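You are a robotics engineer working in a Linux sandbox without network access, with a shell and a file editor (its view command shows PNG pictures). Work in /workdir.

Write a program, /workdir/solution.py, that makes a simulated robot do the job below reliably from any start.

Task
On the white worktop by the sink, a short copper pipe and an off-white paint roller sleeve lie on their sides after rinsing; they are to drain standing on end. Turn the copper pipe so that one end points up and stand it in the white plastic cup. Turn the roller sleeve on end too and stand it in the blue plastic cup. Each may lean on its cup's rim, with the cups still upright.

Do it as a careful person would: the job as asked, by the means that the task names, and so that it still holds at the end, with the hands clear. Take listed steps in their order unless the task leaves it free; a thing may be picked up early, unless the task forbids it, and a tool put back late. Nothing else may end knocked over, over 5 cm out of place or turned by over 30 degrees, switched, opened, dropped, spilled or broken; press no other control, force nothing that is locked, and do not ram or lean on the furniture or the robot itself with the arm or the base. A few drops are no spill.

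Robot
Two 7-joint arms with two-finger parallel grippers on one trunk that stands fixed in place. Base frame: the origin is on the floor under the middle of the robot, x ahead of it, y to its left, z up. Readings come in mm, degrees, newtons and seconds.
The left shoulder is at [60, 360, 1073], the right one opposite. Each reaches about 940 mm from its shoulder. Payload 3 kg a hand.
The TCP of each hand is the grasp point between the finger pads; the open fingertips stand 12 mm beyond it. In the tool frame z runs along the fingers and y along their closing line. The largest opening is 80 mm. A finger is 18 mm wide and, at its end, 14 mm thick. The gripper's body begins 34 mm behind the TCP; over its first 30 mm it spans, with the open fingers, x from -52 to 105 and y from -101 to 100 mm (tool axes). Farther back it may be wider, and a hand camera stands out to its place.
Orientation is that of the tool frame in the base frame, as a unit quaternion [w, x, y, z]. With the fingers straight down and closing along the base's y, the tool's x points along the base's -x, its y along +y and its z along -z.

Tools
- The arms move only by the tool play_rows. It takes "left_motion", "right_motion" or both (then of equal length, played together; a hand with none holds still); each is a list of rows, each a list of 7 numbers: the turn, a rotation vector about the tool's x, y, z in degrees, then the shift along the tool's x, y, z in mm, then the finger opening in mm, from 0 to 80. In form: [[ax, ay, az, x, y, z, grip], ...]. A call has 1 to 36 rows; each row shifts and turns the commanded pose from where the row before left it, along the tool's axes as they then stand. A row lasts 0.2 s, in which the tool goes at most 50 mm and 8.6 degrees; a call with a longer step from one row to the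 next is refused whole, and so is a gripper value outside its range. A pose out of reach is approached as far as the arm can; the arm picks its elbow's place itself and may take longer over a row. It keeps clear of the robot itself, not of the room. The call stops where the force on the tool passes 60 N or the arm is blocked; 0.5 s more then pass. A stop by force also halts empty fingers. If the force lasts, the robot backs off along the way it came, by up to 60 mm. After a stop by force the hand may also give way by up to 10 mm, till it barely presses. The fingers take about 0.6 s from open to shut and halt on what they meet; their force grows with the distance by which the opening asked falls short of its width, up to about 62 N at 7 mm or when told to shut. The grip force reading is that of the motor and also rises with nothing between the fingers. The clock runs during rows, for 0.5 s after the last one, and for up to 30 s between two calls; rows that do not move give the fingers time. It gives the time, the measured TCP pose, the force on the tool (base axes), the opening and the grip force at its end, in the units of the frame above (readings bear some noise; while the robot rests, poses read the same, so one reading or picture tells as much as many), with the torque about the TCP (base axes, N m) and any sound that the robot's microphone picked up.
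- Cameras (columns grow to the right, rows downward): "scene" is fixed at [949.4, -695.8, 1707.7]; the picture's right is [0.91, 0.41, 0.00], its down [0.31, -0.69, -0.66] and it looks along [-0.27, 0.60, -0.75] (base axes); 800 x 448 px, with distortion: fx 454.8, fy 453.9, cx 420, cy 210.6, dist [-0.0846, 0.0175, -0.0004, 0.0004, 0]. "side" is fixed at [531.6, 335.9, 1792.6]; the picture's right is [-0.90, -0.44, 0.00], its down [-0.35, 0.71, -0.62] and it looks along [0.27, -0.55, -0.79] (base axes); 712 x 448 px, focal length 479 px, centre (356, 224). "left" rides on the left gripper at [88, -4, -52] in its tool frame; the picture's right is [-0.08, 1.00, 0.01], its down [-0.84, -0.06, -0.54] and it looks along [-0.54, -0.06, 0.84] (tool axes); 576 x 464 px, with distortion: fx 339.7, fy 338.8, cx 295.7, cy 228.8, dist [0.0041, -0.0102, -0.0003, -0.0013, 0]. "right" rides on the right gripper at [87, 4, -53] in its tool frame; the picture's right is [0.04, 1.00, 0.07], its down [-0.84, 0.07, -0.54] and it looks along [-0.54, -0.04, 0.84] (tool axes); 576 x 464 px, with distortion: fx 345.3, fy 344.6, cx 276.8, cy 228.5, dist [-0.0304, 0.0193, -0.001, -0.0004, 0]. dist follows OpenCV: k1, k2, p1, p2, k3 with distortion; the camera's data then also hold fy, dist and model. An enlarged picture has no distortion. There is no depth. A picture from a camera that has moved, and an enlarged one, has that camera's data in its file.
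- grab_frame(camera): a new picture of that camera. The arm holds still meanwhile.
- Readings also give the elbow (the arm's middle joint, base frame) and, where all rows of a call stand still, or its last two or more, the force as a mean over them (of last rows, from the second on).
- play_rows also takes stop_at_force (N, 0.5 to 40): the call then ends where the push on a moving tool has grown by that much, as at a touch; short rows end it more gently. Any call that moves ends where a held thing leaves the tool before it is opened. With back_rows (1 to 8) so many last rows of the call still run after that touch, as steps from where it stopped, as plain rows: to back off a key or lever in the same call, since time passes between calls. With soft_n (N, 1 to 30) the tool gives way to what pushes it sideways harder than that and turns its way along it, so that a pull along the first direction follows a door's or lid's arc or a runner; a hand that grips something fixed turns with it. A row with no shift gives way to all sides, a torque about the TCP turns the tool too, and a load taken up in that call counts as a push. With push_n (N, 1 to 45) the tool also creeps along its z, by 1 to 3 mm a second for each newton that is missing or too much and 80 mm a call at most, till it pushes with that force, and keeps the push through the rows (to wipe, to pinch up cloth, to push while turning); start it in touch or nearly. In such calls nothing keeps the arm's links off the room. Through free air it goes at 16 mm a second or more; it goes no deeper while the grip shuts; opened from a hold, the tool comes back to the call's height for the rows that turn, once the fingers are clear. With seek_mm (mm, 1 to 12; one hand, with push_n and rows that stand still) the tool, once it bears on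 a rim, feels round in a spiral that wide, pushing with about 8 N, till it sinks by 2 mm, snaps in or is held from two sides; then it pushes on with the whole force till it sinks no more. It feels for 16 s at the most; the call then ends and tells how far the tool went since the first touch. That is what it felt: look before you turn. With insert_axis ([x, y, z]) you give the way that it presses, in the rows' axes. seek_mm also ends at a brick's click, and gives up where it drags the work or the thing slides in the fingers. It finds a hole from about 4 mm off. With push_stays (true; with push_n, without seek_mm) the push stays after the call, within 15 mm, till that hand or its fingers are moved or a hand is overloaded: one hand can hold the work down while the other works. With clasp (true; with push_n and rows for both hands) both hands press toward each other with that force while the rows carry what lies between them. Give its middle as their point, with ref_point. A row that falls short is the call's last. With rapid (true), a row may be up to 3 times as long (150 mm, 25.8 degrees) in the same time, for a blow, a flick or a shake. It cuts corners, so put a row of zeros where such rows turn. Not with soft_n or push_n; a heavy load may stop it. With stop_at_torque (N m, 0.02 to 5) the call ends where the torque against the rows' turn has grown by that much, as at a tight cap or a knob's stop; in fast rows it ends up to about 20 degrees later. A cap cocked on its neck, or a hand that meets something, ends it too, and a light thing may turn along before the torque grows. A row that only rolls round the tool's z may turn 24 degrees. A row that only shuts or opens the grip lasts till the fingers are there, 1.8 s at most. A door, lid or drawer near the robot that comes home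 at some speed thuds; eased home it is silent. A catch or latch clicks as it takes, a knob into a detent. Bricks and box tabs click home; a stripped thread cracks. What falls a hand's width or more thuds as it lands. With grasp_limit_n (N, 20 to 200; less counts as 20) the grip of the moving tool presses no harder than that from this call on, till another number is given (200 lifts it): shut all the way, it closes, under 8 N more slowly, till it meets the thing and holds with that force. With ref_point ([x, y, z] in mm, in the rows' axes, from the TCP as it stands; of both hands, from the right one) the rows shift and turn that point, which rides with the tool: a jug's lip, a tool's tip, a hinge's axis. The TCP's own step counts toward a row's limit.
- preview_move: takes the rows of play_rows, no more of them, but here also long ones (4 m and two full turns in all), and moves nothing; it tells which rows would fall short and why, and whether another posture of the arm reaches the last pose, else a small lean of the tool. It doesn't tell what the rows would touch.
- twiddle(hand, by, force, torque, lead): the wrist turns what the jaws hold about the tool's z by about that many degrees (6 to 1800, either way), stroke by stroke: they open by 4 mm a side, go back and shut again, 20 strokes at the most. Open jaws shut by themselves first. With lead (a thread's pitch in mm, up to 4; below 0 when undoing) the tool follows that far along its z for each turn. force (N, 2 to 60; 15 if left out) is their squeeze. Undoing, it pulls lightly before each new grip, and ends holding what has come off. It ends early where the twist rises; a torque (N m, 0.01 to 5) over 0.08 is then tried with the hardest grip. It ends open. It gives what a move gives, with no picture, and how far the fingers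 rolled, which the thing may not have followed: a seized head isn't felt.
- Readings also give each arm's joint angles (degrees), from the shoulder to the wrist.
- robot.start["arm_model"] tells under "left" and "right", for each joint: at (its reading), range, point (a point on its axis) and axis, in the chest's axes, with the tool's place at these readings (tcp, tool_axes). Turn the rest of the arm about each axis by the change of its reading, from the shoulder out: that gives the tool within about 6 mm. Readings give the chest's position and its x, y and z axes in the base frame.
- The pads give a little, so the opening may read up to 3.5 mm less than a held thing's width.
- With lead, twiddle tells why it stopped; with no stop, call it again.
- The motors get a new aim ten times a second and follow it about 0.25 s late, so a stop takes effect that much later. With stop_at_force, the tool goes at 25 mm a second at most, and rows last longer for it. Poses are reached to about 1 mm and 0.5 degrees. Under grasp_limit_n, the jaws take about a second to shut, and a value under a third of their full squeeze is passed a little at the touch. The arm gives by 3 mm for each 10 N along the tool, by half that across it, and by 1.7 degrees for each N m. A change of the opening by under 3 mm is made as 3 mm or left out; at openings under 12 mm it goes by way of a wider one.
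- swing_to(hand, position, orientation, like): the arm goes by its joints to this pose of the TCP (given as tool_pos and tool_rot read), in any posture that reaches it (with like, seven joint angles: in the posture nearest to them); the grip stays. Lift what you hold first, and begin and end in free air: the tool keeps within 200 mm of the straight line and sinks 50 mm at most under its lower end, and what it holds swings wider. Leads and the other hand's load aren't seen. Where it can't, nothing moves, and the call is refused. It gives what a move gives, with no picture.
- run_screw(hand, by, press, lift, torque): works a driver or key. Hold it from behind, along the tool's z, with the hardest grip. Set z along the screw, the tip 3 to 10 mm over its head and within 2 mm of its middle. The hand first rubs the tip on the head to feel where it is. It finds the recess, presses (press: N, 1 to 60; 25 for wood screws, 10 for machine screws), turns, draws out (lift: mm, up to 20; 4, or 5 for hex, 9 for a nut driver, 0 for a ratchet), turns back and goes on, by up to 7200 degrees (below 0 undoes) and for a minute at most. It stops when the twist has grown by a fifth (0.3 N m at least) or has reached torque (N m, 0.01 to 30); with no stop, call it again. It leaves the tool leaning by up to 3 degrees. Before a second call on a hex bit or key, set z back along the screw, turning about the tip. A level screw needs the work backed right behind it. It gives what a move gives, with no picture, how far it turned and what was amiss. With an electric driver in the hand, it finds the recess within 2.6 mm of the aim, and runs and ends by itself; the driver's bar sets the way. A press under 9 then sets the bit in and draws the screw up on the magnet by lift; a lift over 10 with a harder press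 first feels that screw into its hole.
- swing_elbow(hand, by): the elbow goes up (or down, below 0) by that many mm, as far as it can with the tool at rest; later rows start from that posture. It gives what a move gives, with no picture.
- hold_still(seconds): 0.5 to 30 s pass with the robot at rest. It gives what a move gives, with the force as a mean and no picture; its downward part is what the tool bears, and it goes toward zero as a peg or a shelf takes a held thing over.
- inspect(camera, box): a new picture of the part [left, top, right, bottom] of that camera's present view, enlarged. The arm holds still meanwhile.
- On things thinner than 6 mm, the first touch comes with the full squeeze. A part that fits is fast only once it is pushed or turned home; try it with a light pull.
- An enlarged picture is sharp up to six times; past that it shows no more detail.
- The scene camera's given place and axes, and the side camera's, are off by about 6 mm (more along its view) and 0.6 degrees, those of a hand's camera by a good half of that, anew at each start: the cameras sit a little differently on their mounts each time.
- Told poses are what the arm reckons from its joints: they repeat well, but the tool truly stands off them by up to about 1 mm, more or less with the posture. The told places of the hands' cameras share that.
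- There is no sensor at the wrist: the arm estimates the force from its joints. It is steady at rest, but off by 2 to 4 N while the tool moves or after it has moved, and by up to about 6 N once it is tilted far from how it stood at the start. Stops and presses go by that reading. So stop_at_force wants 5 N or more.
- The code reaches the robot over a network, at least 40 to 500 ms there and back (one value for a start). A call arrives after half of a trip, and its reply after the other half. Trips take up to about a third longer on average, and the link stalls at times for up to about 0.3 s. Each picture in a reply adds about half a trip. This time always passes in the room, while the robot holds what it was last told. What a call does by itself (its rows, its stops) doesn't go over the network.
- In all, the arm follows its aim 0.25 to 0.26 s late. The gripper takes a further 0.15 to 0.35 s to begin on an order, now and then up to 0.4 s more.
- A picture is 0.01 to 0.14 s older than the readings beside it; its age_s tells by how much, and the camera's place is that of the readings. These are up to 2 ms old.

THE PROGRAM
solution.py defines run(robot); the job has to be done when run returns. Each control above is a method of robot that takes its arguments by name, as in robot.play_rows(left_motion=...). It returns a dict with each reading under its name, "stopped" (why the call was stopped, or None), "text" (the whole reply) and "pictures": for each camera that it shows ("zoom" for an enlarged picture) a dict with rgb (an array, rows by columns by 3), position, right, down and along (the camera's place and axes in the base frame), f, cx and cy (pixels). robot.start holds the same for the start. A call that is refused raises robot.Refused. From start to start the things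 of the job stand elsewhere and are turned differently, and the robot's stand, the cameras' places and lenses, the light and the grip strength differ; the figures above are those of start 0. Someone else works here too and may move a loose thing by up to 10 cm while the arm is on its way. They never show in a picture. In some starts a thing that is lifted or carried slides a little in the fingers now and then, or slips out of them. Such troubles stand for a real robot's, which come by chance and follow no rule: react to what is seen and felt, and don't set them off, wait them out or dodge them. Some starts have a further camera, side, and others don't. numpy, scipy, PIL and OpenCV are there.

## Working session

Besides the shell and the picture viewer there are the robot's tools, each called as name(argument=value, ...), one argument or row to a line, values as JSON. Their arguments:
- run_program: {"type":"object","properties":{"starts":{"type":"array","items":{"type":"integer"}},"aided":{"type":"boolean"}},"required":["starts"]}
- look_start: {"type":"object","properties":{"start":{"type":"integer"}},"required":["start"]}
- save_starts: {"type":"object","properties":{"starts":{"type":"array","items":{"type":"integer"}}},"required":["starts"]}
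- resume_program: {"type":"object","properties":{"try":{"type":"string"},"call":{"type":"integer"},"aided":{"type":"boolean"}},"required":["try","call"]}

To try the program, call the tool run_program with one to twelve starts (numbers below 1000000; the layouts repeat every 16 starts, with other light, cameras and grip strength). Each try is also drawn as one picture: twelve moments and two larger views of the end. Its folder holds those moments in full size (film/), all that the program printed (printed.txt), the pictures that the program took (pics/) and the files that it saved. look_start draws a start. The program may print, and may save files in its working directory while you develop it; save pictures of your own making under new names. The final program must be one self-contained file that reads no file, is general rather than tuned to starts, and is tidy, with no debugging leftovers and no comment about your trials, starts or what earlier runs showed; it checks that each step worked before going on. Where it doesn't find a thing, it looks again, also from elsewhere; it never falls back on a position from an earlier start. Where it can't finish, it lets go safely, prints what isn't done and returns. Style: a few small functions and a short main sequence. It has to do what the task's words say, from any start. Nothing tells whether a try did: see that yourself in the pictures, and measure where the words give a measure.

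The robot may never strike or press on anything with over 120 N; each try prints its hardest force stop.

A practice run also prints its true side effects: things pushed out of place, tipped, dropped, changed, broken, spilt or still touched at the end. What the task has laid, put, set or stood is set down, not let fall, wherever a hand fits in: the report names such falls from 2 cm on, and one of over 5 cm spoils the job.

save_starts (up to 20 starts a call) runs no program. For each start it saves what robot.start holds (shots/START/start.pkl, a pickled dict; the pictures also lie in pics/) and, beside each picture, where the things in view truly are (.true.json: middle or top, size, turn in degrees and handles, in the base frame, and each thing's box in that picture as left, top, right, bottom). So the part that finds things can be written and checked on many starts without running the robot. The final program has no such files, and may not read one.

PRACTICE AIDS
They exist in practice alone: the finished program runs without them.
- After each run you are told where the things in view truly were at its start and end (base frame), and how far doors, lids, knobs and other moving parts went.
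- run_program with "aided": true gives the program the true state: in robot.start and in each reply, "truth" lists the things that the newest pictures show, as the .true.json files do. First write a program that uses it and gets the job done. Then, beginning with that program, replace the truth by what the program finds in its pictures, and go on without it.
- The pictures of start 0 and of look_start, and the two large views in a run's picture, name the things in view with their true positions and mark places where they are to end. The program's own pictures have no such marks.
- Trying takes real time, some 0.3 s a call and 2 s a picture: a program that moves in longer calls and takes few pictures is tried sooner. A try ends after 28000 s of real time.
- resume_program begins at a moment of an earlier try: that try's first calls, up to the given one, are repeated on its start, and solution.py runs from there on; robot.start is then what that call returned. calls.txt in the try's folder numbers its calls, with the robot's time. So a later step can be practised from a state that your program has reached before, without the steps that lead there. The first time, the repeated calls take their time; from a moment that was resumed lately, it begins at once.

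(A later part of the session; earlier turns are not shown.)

```bash
cd /workdir && ls dev && wc -l dev/a_base.py dev/b_see.py dev/c_cell.py dev/d_job.py dev/z_debug.py && cat dev/build.sh && cat dev/a_base.py dev/b_see.py
```

```text
a_base.py
aided0.py
b_see.py
build.sh
c_cell.py
core.py
d_job.py
data.py
ed.py
fault_cup.py
fault_drop.py
final_v1.py
holds.py
kin0.py
logs.py
plan0.py
rep.sh
scale.py
sheet.py
show.py
t1.py
t10.py
t11.py
t12.py
t13.py
t14.py
t15.py
t16.py
t17.py
t18.py
t19.py
t2.py
t20.py
t21.py
t22.py
t3.py
t4.py
t5.py
t6.py
t7.py
t8.py
t9.py
z_debug.py
  184 dev/a_base.py
  264 dev/b_see.py
  288 dev/c_cell.py
  298 dev/d_job.py
   73 dev/z_debug.py
 1107 total
#!/bin/bash
# usage: build.sh final | debug | noside
cd /workdir
cat dev/a_base.py dev/b_see.py dev/c_cell.py dev/d_job.py > dev/core.py
cp dev/core.py solution.py
if [ "$1" != final ]; then cat dev/z_debug.py >> solution.py; [ "$1" = noside ] && echo "NO_SIDE = True" >> solution.py || echo "NO_SIDE = False" >> solution.py; fi
python3 -m py_compile solution.py && wc -l solution.py
"""Stand the copper pipe in the white cup and the roller sleeve in the blue cup.

Each rod is pinched near one end by a tilted hand, turned upright, lowered until it
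touches its cup's floor and let go. Things are found by fitting their outlines and
tints to the pictures of several cameras. Lengths are in mm, in the base frame.
"""
from collections import namedtuple
from copy import copy
from itertools import cycle

import cv2
import numpy as np
from scipy.spatial import Delaunay
from scipy.spatial.transform import Rotation

UP = np.array([0.0, 0.0, 1.0])

# A kind of thing is a cut cone. Its tint is (red over green, yellow over blue) as
# compared with the worktop; squash is the share of its width that is left in a grip;
# a stub is the upper part of a longer thing, and so shows no edge at its lower end.
Kind = namedtuple("Kind", "name length radii tint spread upright squash stub", defaults=[1, False])
Thing = namedtuple("Thing", "kind centre axis")
PIPE = Kind("copper pipe", 120, (13, 13), (0.44, 0.58), 0.30, False)
SLEEVE = Kind("roller sleeve", 100, (15.5, 15.5), (0.04, 0.14), 0.07, False)
WHITE_CUP = Kind("white cup", 70, (27, 35.5), (0.0, 0.03), 0.08, True)
BLUE_CUP = Kind("blue cup", 70, (27, 35.5), (-0.21, -0.34), 0.16, True)
TIN = Kind("soap tin", 30, (40, 40), (-0.02, 0.09), 0.08, True)
KINDS = (BLUE_CUP, TIN, WHITE_CUP, PIPE, SLEEVE)
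CUP_FOR = {PIPE: WHITE_CUP, SLEEVE: BLUE_CUP}

WORK_GUESSES = np.array([(780, 0, 0), (550, -550, 0), (550, 550, 0)])   # ahead, right, left
USUAL_WORKTOP = 900   # only to aim the cameras, until the height is measured
WORK_RADIUS = 440     # round the middle of the work; what lies beyond is unknown
CUP_FLOOR = 4         # thickness of a cup's floor
OPENING = 52          # of the fingers, to take or leave a rod
HOVER = 110           # height from which the hand goes straight down
TRIES = 10


class Setback(Exception):
    """A step did not work; the job goes on after a new look."""


# ---------------------------------------------------------------- geometry

def norm(v):
    return np.linalg.norm(v, axis=-1)


def unit(v):
    return v / (norm(v)[..., None] + 1e-9)


def turn(vector):
    return Rotation.from_rotvec(vector).as_matrix()


def level(heading):
    """Level unit vectors with these headings."""
    return np.stack([np.cos(heading), np.sin(heading), np.zeros_like(heading)], -1)


def disc(centre, radius, step, height):
    """A level grid of points round a centre."""
    x, y = np.mgrid[-radius:radius + 1:step, -radius:radius + 1:step].reshape(2, -1)
    points = np.stack([x + centre[0], y + centre[1], np.full(len(x), height)], 1)
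    return points[np.hypot(x, y) <= radius]


def spine(thing, count=7):
    """Points along a thing's axis, from end to end."""
    return thing.centre + np.linspace(-0.5, 0.5, count)[:, None] * thing.kind.length * thing.axis


def in_tool(thing, position, rotation):
    return thing._replace(centre=(thing.centre - position) @ rotation, axis=thing.axis @ rotation)


def rest_height(kind):
    """Height of a thing's middle over the worktop."""
    return kind.length / 2 if kind.upright else kind.radii[0]


def block(low, high, radius):
    """Balls (x, y, z, radius) that fill a box."""
    xs, ys, zs = (np.linspace(a + radius, b - radius, int((b - a) / (1.7 * radius)) + 1)
                  for a, b in zip(low, high))
    return [(x, y, z, radius + 1) for x in xs for y in ys for z in zs]


# ---------------------------------------------------------------- the arm's model

class Arm:
    """Kinematics and shape of one arm, and what its hand holds."""

    def __init__(self, side, readings):
        self.side, self.readings = side, readings
        self.mirror = 1 if side == "right" else -1
        model = readings["arm_model"][side]
        chest, origin = np.array(readings["chest axes"]), np.array(readings["chest position"])
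        self.zero = np.radians(model["at"])
        self.low, self.high = np.radians(model["range"]).T
        self.points = model["point"] @ chest + origin
        self.axes = unit(model["axis"] @ chest)
        self.tcp = model["tcp"] @ chest + origin
        self.tool = Rotation.from_matrix((model["tool_axes"] @ chest).T).as_matrix()
        self.shoulder = self.points[0]
        camera, (position, rotation) = readings["pictures"][side], self.pose
        self.camera = (camera["position"] - 16 * camera["along"] - position) @ rotation
        self.held = None     # the kind of rod in the hand
        self.load = None     # its shape and pose there, in the tool frame
        self.barred = []     # postures that met with a refusal or an obstacle

    @property
    def pose(self):
        quaternion = np.roll(self.readings[f"{self.side}_tool_rot"], -1)
        return (np.array(self.readings[f"{self.side}_tool_pos"]),
                Rotation.from_quat(quaternion).as_matrix())

    @property
    def joints(self):
        return np.radians(self.readings[f"{self.side}_joint angles"])

    @property
    def opening(self):
        return self.readings[f"{self.side}_gripper_width"]

    @property
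    def carried(self):
        """The held rod in the base frame."""
        position, rotation = self.pose
        return self.load._replace(centre=position + rotation @ self.load.centre,
                                  axis=rotation @ self.load.axis)

    def heading(self, point):
        way = point - self.shoulder
        return np.arctan2(way[..., 1], way[..., 0])

    def forward(self, joints):
        """Tool positions and rotations, joint places and axes, for rows of joint angles."""
        joints = np.atleast_2d(joints)
        rotation, shift = np.tile(np.eye(3), (len(joints), 1, 1)), 0
        points, axes = [], []
        for point, axis, angle in zip(self.points, self.axes, (joints - self.zero).T):
            points.append(rotation @ point + shift)
            axes.append(rotation @ axis)
            rotation = rotation @ turn(angle[:, None] * axis)
            shift = points[-1] - rotation @ point
        return (rotation @ self.tcp + shift, rotation @ self.tool,
                np.stack(points, 1), np.stack(axes, 1))

    def inverse(self, positions, rotations, joints, steps, turn_weight=1):
        """The joint angles nearest to the given ones for these poses, and which get there."""
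        for _ in range(steps):
            tcp, tool, points, axes = self.forward(joints)
            twist = Rotation.from_matrix(rotations @ tool.swapaxes(1, 2)).as_rotvec()
            miss = np.hstack([(positions - tcp) / 300, turn_weight * twist])
            effect = np.dstack([np.cross(axes, tcp[:, None] - points) / 300, turn_weight * axes])
            damping = (1e-4 + 0.02 * norm(miss) ** 2)[:, None, None] * np.eye(6)
            pull = np.linalg.solve(effect.swapaxes(1, 2) @ effect + damping, miss[..., None])
            joints = np.clip(joints + (effect @ pull)[..., 0], self.low + 0.05, self.high - 0.05)
        return joints, norm(miss) < 2e-3

    def body(self, joints, opening, load=None):
        """Centres and radii of balls that cover arm and load; the fingers' six come first."""
        hand = [(0, sign * (opening / 2 + y), z, radius) for sign in (-1, 1)
                for y, z, radius in ((7, 1, 13), (14, -14, 13), (17, -30, 15))]
        hand += block((-20, -102, -112), (20, 102, -37), 11)
        hand += block((-52, -16, -86), (-20, 16, -49), 8)
        hand += [(*self.camera, 21), (60, 0, -82, 12), (0, -70, -135, 35), (0, 70, -135, 35)]
        hand += [(0, 0, z, 50) for z in (-140, -180, -220, -255)]
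        if load:
            hand += [(*point, load.kind.radii[0] + 2) for point in spine(load, 9)[1:-1]]
        hand = np.array(hand)
        tcp, tool, points, axes = self.forward(joints)
        elbow, wrist = points[:, 3], points[:, 4]
        links = [(elbow + aside * axes[:, 3], 75) for aside in (-45, 45)]
        links += [(wrist + self.mirror * (aside * axes[:, 5] - back * axes[:, 4]), radius)
                  for back, aside, radius in ((330, 0, 72), (260, 0, 70), (200, 25, 62),
                                              (130, 70, 50), (70, 80, 52), (0, 65, 62), (0, 0, 62))]
        centres = [tcp[:, None] + hand[:, :3] @ tool.swapaxes(1, 2)]
        centres += [centre[:, None] for centre, _ in links]
        return np.concatenate(centres, 1), np.append(hand[:, 3], [radius for _, radius in links])


# ---------------------------------------------------------------- seeing

Fit = namedtuple("Fit", "view thing match seen")
GOOD_MATCH = 0.32    # enough to tell where a thing is
FAIR_MATCH = 0.21    # enough, in one view, to tell that it is still there
FAINT_MATCH = 0.17   # the same, as the mean of all views
CLEAR_GAIN = 0.06    # enough to tell that it has shifted in the fingers


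class View:
    """One picture, with its edges, its tints and the parts that the robot hides."""

    def __init__(self, name, picture, balls, mount_error):
        self.name, self.picture = name, picture
        axes = np.array([picture["right"], picture["down"], picture["along"]])
        self.eye = picture["position"] + mount_error[:3] @ axes
        self.axes = turn(mount_error[3:]).T @ axes
        red, green, blue = np.log(picture["rgb"].astype(np.float32) + 10).transpose(2, 0, 1)
        light = cv2.GaussianBlur((red + green + blue) / 3, (0, 0), 0.7)
        tint = np.dstack([red - green, (red + green) / 2 - blue])
        self.tint = cv2.GaussianBlur(tint, (0, 0), 1.2)
        self.edges = self.edge_field(np.dstack([light, 2.5 * self.tint]))
        self.free = self.unhidden(light.shape, *balls)
        self.neutral = np.zeros(2)   # the worktop's tint

    @staticmethod
    def edge_field(image):
        """Per pixel, a complex number: an edge's sharpness, and twice its direction."""
        image = image - cv2.GaussianBlur(image, (0, 0), 4)   # soft shading is no edge
        slope = cv2.Scharr(image, -1, 0, 1) - 1j * cv2.Scharr(image, -1, 1, 0)
        power = (abs(slope) ** 2).sum(2)
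        usual = 0.5 * cv2.GaussianBlur(power, (0, 0), 4) + 2 * np.median(power) + 0.003
        return (slope ** 2).sum(2) / (power + usual)

    def unhidden(self, shape, centres, radii):
        free = np.zeros(shape, np.uint8)
        free[2:-2, 2:-2] = 1
        depths, distances = (centres - self.eye) @ self.axes[2], norm(centres - self.eye)
        for pixel, radius, depth, distance in zip(self.project(centres), radii, depths, distances):
            if depth > max(radius, 0.5 * distance):
                size = int(self.picture["f"] * radius / depth)
                cv2.circle(free, pixel.astype(int).tolist(), size, 0, -1)
        return free

    def without(self, things):
        """This view with the given things blanked out."""
        view = copy(self)
        view.free = self.free.copy()
        for kind, centre, axis in things:
            if unit(centre - self.eye) @ self.axes[2] > 0.5:
                outline = self.outline(kind, centre[None], axis[None])[0][0]
                hull = cv2.convexHull(np.clip(outline, -5000, 5000).astype(np.int32))
                cv2.fillConvexPoly(view.free, hull, 0)
                cv2.polylines(view.free, [hull], True, 0, 3)
        return view

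    def project(self, points):
        camera = self.picture
        x, y, depth = np.moveaxis((points - self.eye) @ self.axes.T, -1, 0)
        x, y = x / np.maximum(depth, 1), y / np.maximum(depth, 1)
        k1, k2 = camera.get("dist", (0, 0))[:2]
        square = np.minimum(x * x + y * y, 1.6)
        bend = 1 + k1 * square + k2 * square ** 2
        return np.stack([camera["f"] * x * bend + camera["cx"],
                         camera.get("fy", camera["f"]) * y * bend + camera["cy"]], -1)

    @staticmethod
    def read(image, pixels):
        columns = np.clip(pixels[..., 0], 0, image.shape[1] - 1).astype(int)
        rows = np.clip(pixels[..., 1], 0, image.shape[0] - 1).astype(int)
        return image[rows, columns]

    def likeness(self, kind, pixels):
        """How well the tint at these pixels suits a kind of thing, from 0 to 1."""
        miss = (self.read(self.tint, pixels) - self.neutral - kind.tint) * (1.5, 1) / kind.spread
        return 1 / (1 + 0.3 * (miss ** 2).sum(-1) ** 2)

    def outline(self, kind, centres, axes):
        """Middles and vectors, in pixels, of short strokes along the outline at each pose."""
        along = ((self.eye - centres) * axes).sum(1)
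        front = self.eye - centres - along[:, None] * axes
        girth = np.mean(kind.radii) + np.diff(kind.radii) * along / kind.length
        limb = np.arccos(np.clip(girth / norm(front), -1, 1))[:, None]
        frames = np.stack([unit(front), kind.squash * np.cross(axes, unit(front)), axes], 1)

        def curve(angles, ends):
            angles, ends = np.broadcast_arrays(angles, ends)
            radius = np.interp(ends, (-1, 1), kind.radii)
            points = [radius * np.cos(angles), radius * np.sin(angles), ends * kind.length / 2]
            return self.project(centres[:, None] + np.stack(points, -1) @ frames)

        curves = []
        for sign in (-1, 1):
            arc = np.where(sign * along[:, None] > kind.length / 2, np.pi, limb)
            if sign > 0 or not kind.stub:
                curves.append(curve(arc * np.linspace(-1, 1, 31 if kind.upright else 15), sign))
            curves.append(curve(sign * limb, (limb > 0) * np.linspace(-1, 1, int(kind.length / 6))))
        return (np.concatenate([(c[:, 1:] + c[:, :-1]) / 2 for c in curves], 1),
                np.concatenate([np.diff(c, axis=1) for c in curves], 1))

    def match(self, kind, centres, axes):
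        """How well a thing at each pose suits the picture, and what share of it is in view."""
        middles, strokes = self.outline(kind, centres, axes)
        strokes = strokes[..., 0] + 1j * strokes[..., 1]
        lengths = np.clip(abs(strokes), 1e-9, 12)   # what is close to the lens counts no more
        weights = self.read(self.free, middles) * lengths / lengths.sum(1, keepdims=True)
        seen = weights.sum(1)
        edges = (self.read(self.edges, middles) * np.exp(-2j * np.angle(strokes))).real
        inside = 0.7 * middles + 0.3 * self.project(centres)[:, None]
        tint = (weights * self.likeness(kind, inside)).sum(1) / (seen + 1e-9)
        return tint * (weights * edges).sum(1) / (0.8 * seen + 0.2), seen

    def refine(self, thing, shifts, turns=(), rounds=7):
        """The best fit near a pose, which may shift and turn by about the given vectors."""
        chance = np.random.default_rng(0)
        for reach in 0.6 ** np.arange(rounds):
            steps = reach * chance.uniform(-1, 1, (60 * (len(shifts) + len(turns)), 6))
            steps[0] = 0
            centres = thing.centre + steps[:, :len(shifts)] @ np.array(shifts)
            axes = turn(steps[:, 3:3 + len(turns)] @ np.reshape(turns, (-1, 3))) @ thing.axis
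            match, seen = self.match(thing.kind, centres, axes)
            best = match.argmax()
            thing = Thing(thing.kind, centres[best], axes[best])
        return Fit(self, thing, match[best], seen[best])

    def guesses(self, kind, places):
        """The three most promising poses of a thing that rests at one of these places."""
        pixels = self.project(places)
        likeness = self.likeness(kind, pixels) * self.read(self.free, pixels)
        axes = UP[None] if kind.upright else level(np.radians(np.arange(0, 180, 7.5)))
        centres = np.repeat(places[likeness > 0.5], len(axes), 0)
        axes = np.resize(axes, centres.shape)
        match = np.zeros(len(centres))
        for first in range(0, len(centres), 1000):
            part = slice(first, first + 1000)
            match[part] = self.match(kind, centres[part], axes[part])[0]
        found = []
        while len(found) < 3 and match.max(initial=0) > 0.1:
            best = match.argmax()
            found.append(Thing(kind, centres[best], axes[best]))
            match[norm(centres - centres[best]) < 15] = 0
        return found


def settle(views, thing, slack):
    """Each view's own fit of a thing that rests on the worktop."""
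    turns = [] if thing.axis[2] > 0.5 else [0.1 * UP]
    return [view.refine(thing, slack * np.eye(3)[:2], turns) for view in views]


def support(fits, match=GOOD_MATCH):
    """Above zero where the views agree that the thing is there."""
    return sum(fit.seen * (fit.match - match) for fit in fits)


def merge(fits):
    """One pose from the fits of several views: the nearest to their lines of sight."""
    lines = np.array([fit.thing.centre - fit.view.eye for fit in fits])
    weights = np.array([max(support([fit]), 0) for fit in fits]) / (3 + 0.004 * norm(lines)) ** 2
    clearest = fits[weights.argmax()].thing
    matrix, side = np.zeros((3, 3)), np.zeros(3)
    for fit, line, weight in zip(fits, unit(lines), weights):
        across = weight * (np.eye(3) - np.outer(line, line))
        matrix, side = matrix + across, side + across @ (fit.thing.centre - clearest.centre)
    shift = np.linalg.solve(matrix[:2, :2], side[:2])
    return clearest._replace(centre=clearest.centre + [*shift, 0])


def find(views, kind, places, slack):
    """The fits of the best supported pose of a thing among these places."""
    guesses = [guess for view in views for guess in view.guesses(kind, places)]
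    return max((settle(views, guess, slack) for guess in guesses), key=support, default=[])


def resize(fits):
    """The same fits, with the thing's size changed by as many percent as suit the views."""
    def scaled(fit, scale):
        kind = fit.thing.kind
        kind = kind._replace(length=scale * kind.length, radii=scale * np.array(kind.radii))
        return fit.view.refine(fit.thing._replace(kind=kind), 3 * np.eye(3)[:2], rounds=4)

    scales = np.linspace(0.92, 1.08, 13)
    return max(([scaled(fit, scale) for fit in fits] for scale in scales), key=support)


def recentre(views, rod):
    """A lying rod's pose by its edges alone, since its shadow may have the same tint."""
    untinted = rod.kind._replace(spread=np.inf)
    guesses = [Thing(untinted, rod.centre + shift * np.cross(UP, rod.axis), rod.axis)
               for shift in (-14, 0, 14)]
    fits = max((settle(views, guess, 4) for guess in guesses), key=support)
    return merge(fits)._replace(kind=rod.kind) if support(fits) > 0 else rod


def find_in_cup(views, kind, cup):
    """The fits of a rod's upper end that stands out of the cup; none if it isn't there."""
    stub = kind._replace(length=kind.length + CUP_FLOOR - cup.kind.length, stub=True)
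    floor = cup.centre - (cup.kind.length / 2 - CUP_FLOOR) * UP
    axes = unit(disc((0, 0), 45, 15, 100))
    feet = floor - 20 * axes * (1, 1, 0)
    guesses = [Thing(stub, foot + (kind.length - stub.length / 2) * axis, axis)
               for foot, axis in zip(feet, axes)]
    fits = max((settle(views, guess, 7) for guess in guesses), key=support)
    return fits if support(fits, FAINT_MATCH) > 0.1 else []


def adjust(sightings, top, top_doubt):
    """Mount errors of the cameras, and the worktop's height, at which the views agree best."""
    names = sorted({fit.view.name for fits in sightings for fit in fits})
    doubts = [np.array([4, 4, 7, 0.01, 0.01, 0.01]) * (0.6 if name in ("left", "right") else 1)
              for name in names] + [[100, 100]] * len(sightings) + [[top_doubt]]
    rows = [np.diag(1 / np.concatenate(doubts))]
    sides = [np.zeros(len(rows[0]))]
    for number, fits in enumerate(sightings):
        guess = np.append(fits[0].thing.centre[:2], top + rest_height(fits[0].thing.kind))
        for fit in fits:
            line, axes = fit.thing.centre - fit.view.eye, fit.view.axes
            mount, place = 6 * names.index(fit.view.name), 6 * len(names) + 2 * number
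            effect = np.zeros((3, len(rows[0])))
            effect[:, mount:mount + 6] = -np.vstack([axes, np.cross(axes, line)]).T
            effect[:, [place, place + 1, -1]] = np.eye(3)
            across = 3 * max(support([fit]), 0) * (np.eye(3) - np.outer(unit(line), unit(line)))
            rows.append(across @ effect)
            sides.append(across @ (fit.thing.centre - guess))
    solution = np.linalg.lstsq(np.vstack(rows), np.concatenate(sides), rcond=None)[0]
    return {name: solution[6 * i:6 * i + 6] for i, name in enumerate(names)}, top + solution[-1]


def find_gripped(view, rod, position, rotation, opening):
    """The shape and pose of a rod that still lies on the worktop, between the shut fingers."""
    across = rotation[:, 1]
    centre = rod.centre - ((rod.centre - position) @ across) * across
    widths = opening + np.linspace(1.1, 1.9, 5)   # the pads give a little
    fits = [view.refine(Thing(rod.kind._replace(squash=squash), centre, rod.axis),
                        [3 * across], [0.04 * UP]) for squash in widths / sum(rod.kind.radii)]
    found = max(fits, key=lambda fit: fit.match)
    kind, centre, axis = found.thing
    fits = [view.refine(Thing(kind, centre + shift * axis, axis), [7 * axis])
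            for shift in range(-70, 20, 14)]
    moved = max(fits, key=lambda fit: fit.match - 0.002 * norm(fit.thing.centre - centre))
    return (moved if moved.match > found.match + CLEAR_GAIN else found).thing


def find_in_hand(view, rod, position, rotation):
    """The pose of a held rod, which may have slid and swivelled between the pads."""
    hinge = rotation[:, 1]

    def fit(rod, shift, swivel):
        aside = np.cross(hinge, rod.axis)
        return view.refine(rod, [1.2 * hinge, shift * aside], [0.012 * aside, swivel * hinge])

    found = fit(rod, 0, 0)
    rod, bar = found.thing, found.match + CLEAR_GAIN
    for angle in np.radians([0, -8, 8, -16, 16, 24, 35, 50]):
        swivel = turn(-angle * hinge)
        guess = Thing(rod.kind, position + swivel @ (rod.centre - position), swivel @ rod.axis)
        for reach in (3, 2):
            moved = view.refine(fit(guess, reach, 0.02 * reach).thing, [5 * reach * guess.axis])
            guess = moved.thing
        in_pads = abs((guess.centre - position) @ np.cross(hinge, guess.axis)) < 10
        if in_pads and moved.match > bar:
            found, bar = moved, moved.match
    return found.thing
```

```bash
cd /workdir && cat dev/c_cell.py
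```

```text
# ---------------------------------------------------------------- what the robot knows

class Cell:
    """The robot, and what it knows of the worktop."""

    def __init__(self, robot):
        self.robot, self.readings = robot, dict(robot.start)
        self.arms = [Arm(side, self.readings) for side in ("left", "right")]
        self.fixed = [name for name in ("scene", "side") if name in robot.start["pictures"]]
        self.top = USUAL_WORKTOP
        self.middle = WORK_GUESSES[0]
        self.shapes = {kind: kind for kind in KINDS}   # with their sizes as measured
        self.things = {}      # by kind: where each was last seen
        self.sure = set()     # the kinds that the last look showed
        self.places = []      # where things have rested, so where there is worktop
        self.clutter = []     # places of other, coloured things
        self.sightings = []   # the fits that the cameras are adjusted by
        self.mounts = {}      # by camera: its mount's error
        self.tints = {}       # by camera: the tints that it has seen on the worktop
        self.grips = []       # kind, tilt and inset of each grip so far; a retry takes another
        self.swerves = cycle([(-28, 28), (0,), (-15, 50), (-50, 15)])   # sides to look from

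    def command(self, tool, **arguments):
        reply = getattr(self.robot, tool)(**arguments)
        self.readings.update(reply)
        for arm in self.arms:
            if arm.held and (arm.opening < 8 or "left the tool" in (reply["stopped"] or "")):
                name, arm.held, arm.load = arm.held.name, None, None
                raise Setback(f"the {name} slipped out of the fingers")
        return reply

    def view(self, name, picture=None):
        picture = picture or self.command("grab_frame", camera=name)["pictures"][name]
        centres, radii = zip(*(arm.body(arm.joints, arm.opening) for arm in self.arms))
        balls = np.hstack(centres)[0], np.hstack(radii)
        return self.balance(View(name, picture, balls, self.mounts.get(name, np.zeros(6))))

    def balance(self, view):
        """The view, with the tint that its camera mostly sees on the worktop set as neutral."""
        pixels = view.project(disc(self.middle, 240, 12, self.top))
        before = self.tints.get(view.name, view.tint[::100, ::100].reshape(-1, 2))
        now = view.read(view.tint, pixels)[view.read(view.free, pixels) > 0]
        self.tints[view.name] = np.vstack([before, now])
        view.neutral = np.median(self.tints[view.name], 0)
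        return view

    def resting(self, kind):
        """The height of a thing's middle when it rests on the worktop."""
        return self.top + rest_height(self.shapes[kind])

    def rim(self, cup):
        return self.top + self.shapes[cup].length

    def others(self, *kinds):
        return [thing for kind, thing in self.things.items() if kind not in kinds]

    def views_of(self, views, *kinds):
        """The views with all but these kinds of thing blanked out."""
        carried = [arm.carried for arm in self.arms if arm.held]
        return [view.without(self.others(*kinds) + carried) for view in views]

    def search(self, views, kind, centre, radius, slack):
        places = disc(centre, radius, 4, self.resting(kind))
        return find(self.views_of(views, kind), self.shapes[kind], places, slack)

    def locate(self, views, kind, anywhere):
        """Where the views show a thing: as before, in its cup, near by or, if asked, anywhere."""
        known, cup = self.things.get(kind), CUP_FOR.get(kind)
        fits = moved = []
        if known and not self.stands(kind):
            known = known._replace(centre=np.append(known.centre[:2], self.resting(kind)))
            fits = settle(self.views_of(views, kind), known, 5)
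            if sum(fit.seen for fit in fits) > 0.4 and (support(fits) < 0.2 or not kind.upright):
                moved = self.search(views, kind, known.centre, 132, 5)
        if cup in self.things and support(fits) < 0.2:
            stub = find_in_cup(self.views_of(views, kind, cup), self.shapes[kind], self.things[cup])
            fits = stub or fits
        if anywhere and support(fits) < 0.2:
            moved = max(moved, self.search(views, kind, self.middle, WORK_RADIUS, 5), key=support)
        if support(moved) > max(support(fits), 0) + 0.1:
            fits = moved
        if support(fits) > 0:
            thing = merge(fits)
            return thing if thing.axis[2] > 0.5 else recentre(self.views_of(views, kind), thing)
        if support(fits, FAINT_MATCH) > 0 or any(fit.match > FAIR_MATCH for fit in fits):
            return known
        return None

    def update(self, views, anywhere):
        self.sure = set()
        for kind in KINDS:
            in_hand = any(arm.held == kind for arm in self.arms)
            thing = None if in_hand else self.locate(views, kind, anywhere)
            if thing:
                self.things[kind] = thing
                self.sure.add(kind)

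    def look(self, arm):
        """Look with this hand and the fixed cameras, at what is held and at the worktop."""
        views = [self.view(name) for name in [arm.side] + self.fixed]
        if arm.held and spine(arm.carried)[-1, 2] > self.rim(CUP_FOR[arm.held]):
            arm.load = in_tool(find_in_hand(views[0], arm.carried, *arm.pose), *arm.pose)
        self.update(views, anywhere=False)

    def stands(self, rod):
        return rod in CUP_FOR and rod in self.things and self.things[rod].axis[2] > 0.5

    def posts(self, *but):
        """The obstacles on the worktop as upright posts: x, y, radius and height."""
        posts = [(x, y, 15, 35) for x, y, _ in self.clutter]
        for thing in self.others(*but):
            points = spine(thing)
            radii = np.linspace(*thing.kind.radii, len(points))
            heights = points[:, 2] - self.top + radii * norm(thing.axis[:2])
            posts += zip(points[:, 0], points[:, 1], radii, heights)
        return posts


# ---------------------------------------------------------------- planning

Plan = namedtuple("Plan", "score arm joints position rotation")


def clearance(cell, centres, radii, posts):
    """For each set of balls, its least gap to the posts and, fingers apart, to the worktop."""
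    heights = centres[..., 2] - cell.top
    unknown = np.clip(norm(centres[..., :2] - cell.middle[:2]) - WORK_RADIUS, 0, 100)
    gaps = (heights - radii - unknown)[:, 6:].min(1) + 5
    sets, balls = np.nonzero(heights - radii < 170)
    places, heights, radii = centres[sets, balls, :2], heights[sets, balls], radii[balls]
    nearest = np.full(len(sets), np.inf)
    for x, y, radius, height in posts:
        aside = np.maximum(np.hypot(places[:, 0] - x, places[:, 1] - y) - radius, 0)
        nearest = np.minimum(nearest, aside ** 2 + np.maximum(heights - height, 0) ** 2)
    np.minimum.at(gaps, sets, np.sqrt(nearest) - radii)
    return gaps


def strain(arm, joints):
    """How awkward these postures are, reckoned like mm of lost clearance."""
    room = np.degrees(np.minimum(joints - arm.low, arm.high - joints).min(1))
    inward, _, swing, elbow, roll, _, _ = np.degrees(joints).T
    return (0.8 * np.maximum(20 - room, 0) + 0.2 * np.maximum(inward - 30, 0)
            + 0.012 * np.maximum(65 - elbow, 0) ** 2 + 0.3 * np.maximum(elbow - 145, 0)
            + 0.0015 * swing ** 2 + 0.04 * abs(roll)
            + sum(20 * (abs(joints - barred).max(1) < 0.25) for barred in arm.barred))


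def plan_descents(cell, arm, positions, rotations, posts, height=HOVER, from_here=False):
    """For each tool pose, the best posture from which to go straight down to it."""
    seeds = np.radians([(-0.4 * swing, 45, swing, 70, 0, 60, roll)
                        for swing in (-45, 0, 45) for roll in (-160, -45, 70)])
    pose = np.repeat(np.arange(len(positions)), len(seeds))
    joints = np.tile(seeds, (len(positions), 1))
    joints[:, 0] += arm.mirror * arm.heading(positions[pose])
    if from_here:
        joints[:] = arm.joints
    scores = np.full(len(pose), np.inf)
    for rise, steps in zip(np.linspace(0, height, 4), (40, 8, 8, 8)):
        joints, reached = arm.inverse(positions[pose] + rise * UP, rotations[pose], joints, steps)
        joints, pose, scores = joints[reached], pose[reached], scores[reached]
        if not len(pose):
            break
        gaps = clearance(cell, *arm.body(joints, OPENING), posts)
        room = np.minimum(gaps, 30) + 2 * np.minimum(gaps - 6, 0)
        scores = np.minimum(scores, room - strain(arm, joints))
    plans = [Plan(-np.inf, arm, None, *pair) for pair in zip(positions, rotations)]
    for i in scores.argsort():
        plans[pose[i]] = plans[pose[i]]._replace(score=scores[i], joints=joints[i])
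    return plans


def best(plans):
    return max(plans, key=lambda plan: plan.score)


def still_holds(plan, update, slack):
    """Whether a plan's update is only a small correction, and as free of obstacles."""
    return (norm(update.position - plan.position) < slack
            and update.rotation[:, 1] @ plan.rotation[:, 1] > 0.98
            and update.score > min(plan.score, 10) - 12)


def finger_drop(rotation):
    """How far the fingertips' lowest edge lies under the TCP."""
    return 9 * abs(rotation[2, 0]) - 12 * rotation[2, 2]


def grasp_pose(cell, rod, tilt, inset):
    """The tool on a lying rod, inset from its rear end, the fingers tilted toward its front."""
    sin, cos = np.sin(np.radians(tilt)), np.cos(np.radians(tilt))
    x, z = cos * rod.axis + sin * UP, sin * rod.axis - cos * UP
    rotation = np.stack([x, np.cross(z, x), z], 1)
    point = rod.centre - (rod.kind.length / 2 - inset) * rod.axis
    return np.append(point[:2], cell.top + finger_drop(rotation) + 2), rotation


def plan_grasps(cell, arm, kind, rods, tilt, inset, from_here=False):
    """The descent to the grasp, for each of these poses of a rod."""
    positions, rotations = zip(*(grasp_pose(cell, rod, tilt, inset) for rod in rods))
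    return plan_descents(cell, arm, np.array(positions), np.array(rotations),
                         cell.posts(kind), from_here=from_here)


def plan_standing(cell, arm, rod, load, from_here=False):
    """The best way for this arm to stand a rod on its cup's floor, if it is held like that."""
    cup = CUP_FOR[rod]
    floor = np.append(cell.things[cup].centre[:2], cell.top + CUP_FLOOR)
    swerves = np.zeros(1) if from_here else np.radians(np.arange(-72, 73, 9))
    across = arm.pose[1][:, 1]
    heading = np.arctan2(-across[0], across[1]) if from_here else arm.heading(floor)
    upright = Rotation.align_vectors([-UP, (0, 1, 0)], [load.axis, (0, 1, 0)], [100, 1])[0]
    rotations = turn(np.outer(heading + swerves, UP)) @ upright.as_matrix()
    plans = plan_descents(cell, arm, floor - rotations @ spine(load)[-1], rotations,
                          cell.posts(rod, cup), from_here=from_here)
    return best(plan._replace(score=plan.score - 3.5 * abs(swerve))
                for plan, swerve in zip(plans, swerves))


def choose_grasp(cell, kind):
    """The best grasp of a rod: its plan, its tilt and inset, and whether it leads to the cup."""
    rod = cell.things[kind]
    ends = [rod, rod._replace(axis=-rod.axis)]
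    options = []
    for arm in cell.arms:
        for inset in {13, max(13, kind.length - 95)}:
            for tilt in (30, 35, 40, 45, 50):
                grasp = best(plan_grasps(cell, arm, kind, ends, tilt, inset))
                if grasp.score > -np.inf:
                    load = in_tool(rod, *grasp_pose(cell, rod, tilt, inset))
                    both = grasp.score, plan_standing(cell, arm, kind, load).score
                    score = (min(both) + 0.2 * sum(both) - 0.7 * abs(tilt - 40) + 0.4 * inset
                             - 4 * cell.grips.count((kind, tilt, inset)))
                    options.append((score, grasp, tilt, inset, True))
        for inset in (13, kind.length / 2):
            for tilt in (-15, 0, 15, 30, 45):
                grasp = best(plan_grasps(cell, arm, kind, ends, tilt, inset))
                options.append((grasp.score - 20 + 0.05 * inset, grasp, tilt, inset, False))
    score, *choice = max(options, key=lambda option: option[0])
    if score < -45:
        raise Setback(f"no hand can get at the {kind.name}")
    return choice


def plan_laying(cell, arm):
    """Where to lay the held rod on free worktop, so that it can be taken to its cup from there."""
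    kind, load = arm.held, arm.load
    spots = disc(cell.middle, 300, 30, cell.resting(kind))
    spots = spots[Delaunay(cell.places, qhull_options="QJ").find_simplex(spots[:, :2]) >= 0]
    spots = np.vstack([spots, [(*place, cell.resting(kind)) for place in cell.places]])
    room = np.min([norm(spots[:, :2] - post[:2]) - post[2] for post in cell.posts(kind)], 0)
    merit = np.minimum(room - 110, 0) - 0.03 * norm(spots - arm.carried.centre)
    chosen = np.repeat(merit.argsort()[-10:], 12)
    rods = [Thing(load.kind, spots[spot], level(i * np.pi / 6)) for i, spot in enumerate(chosen)]
    next_load = in_tool(rods[0], *grasp_pose(cell, rods[0], 40, 13))
    onward = np.full(len(rods), -30.0)
    for taker in cell.arms:
        standing = plan_standing(cell, taker, kind, next_load).score
        taking = [plan.score for plan in plan_grasps(cell, taker, kind, rods, 40, 13)]
        taking = np.reshape(taking, (-1, 12))
        either_end = np.maximum(taking, np.roll(taking, 6, 1)).ravel()
        onward = np.maximum(onward, np.minimum(either_end, standing))
    tilt = min(np.degrees(np.arctan2(load.axis[2], load.axis[0])), 45)
    plans = plan_grasps(cell, arm, kind, rods, tilt, -spine(load)[0] @ load.axis)
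    return best(plan._replace(score=plan.score + bonus)
                for plan, bonus in zip(plans, onward + merit[chosen]))


def plan_route(cell, arm, goal):
    """Postures by way of which the arm swings to a goal, with the tool high over the things."""
    fewest = int(abs(goal - arm.joints).max() / np.radians(50 if arm.held else 120)) + 1
    routes = []
    for legs in (fewest, fewest + 1, fewest + 4):
        for height in (170, 220, 270):
            stops = np.linspace(arm.joints, goal, legs + 1)
            positions, rotations, _, _ = arm.forward(stops)
            positions = np.linspace(positions[0], positions[-1], legs + 1)
            positions[1:-1, 2] = np.maximum(positions[1:-1, 2], cell.top + height)
            stops, _ = arm.inverse(positions, rotations, stops, 10, turn_weight=0)
            path = np.linspace(stops[:-1], stops[1:], 12).reshape(-1, 7)
            gaps = clearance(cell, *arm.body(path, arm.opening, arm.load), cell.posts())
            if gaps.min() > min(gaps[0], gaps[-1], 20) - 3:
                score = min(gaps.min(), 40) + np.minimum(gaps, 45).mean() - height / 50 - legs
                routes.append((score, stops[1:]))
    if not routes:
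        raise Setback(f"the {arm.side} arm has no free way")
    return max(routes, key=lambda route: route[0])[1]
```

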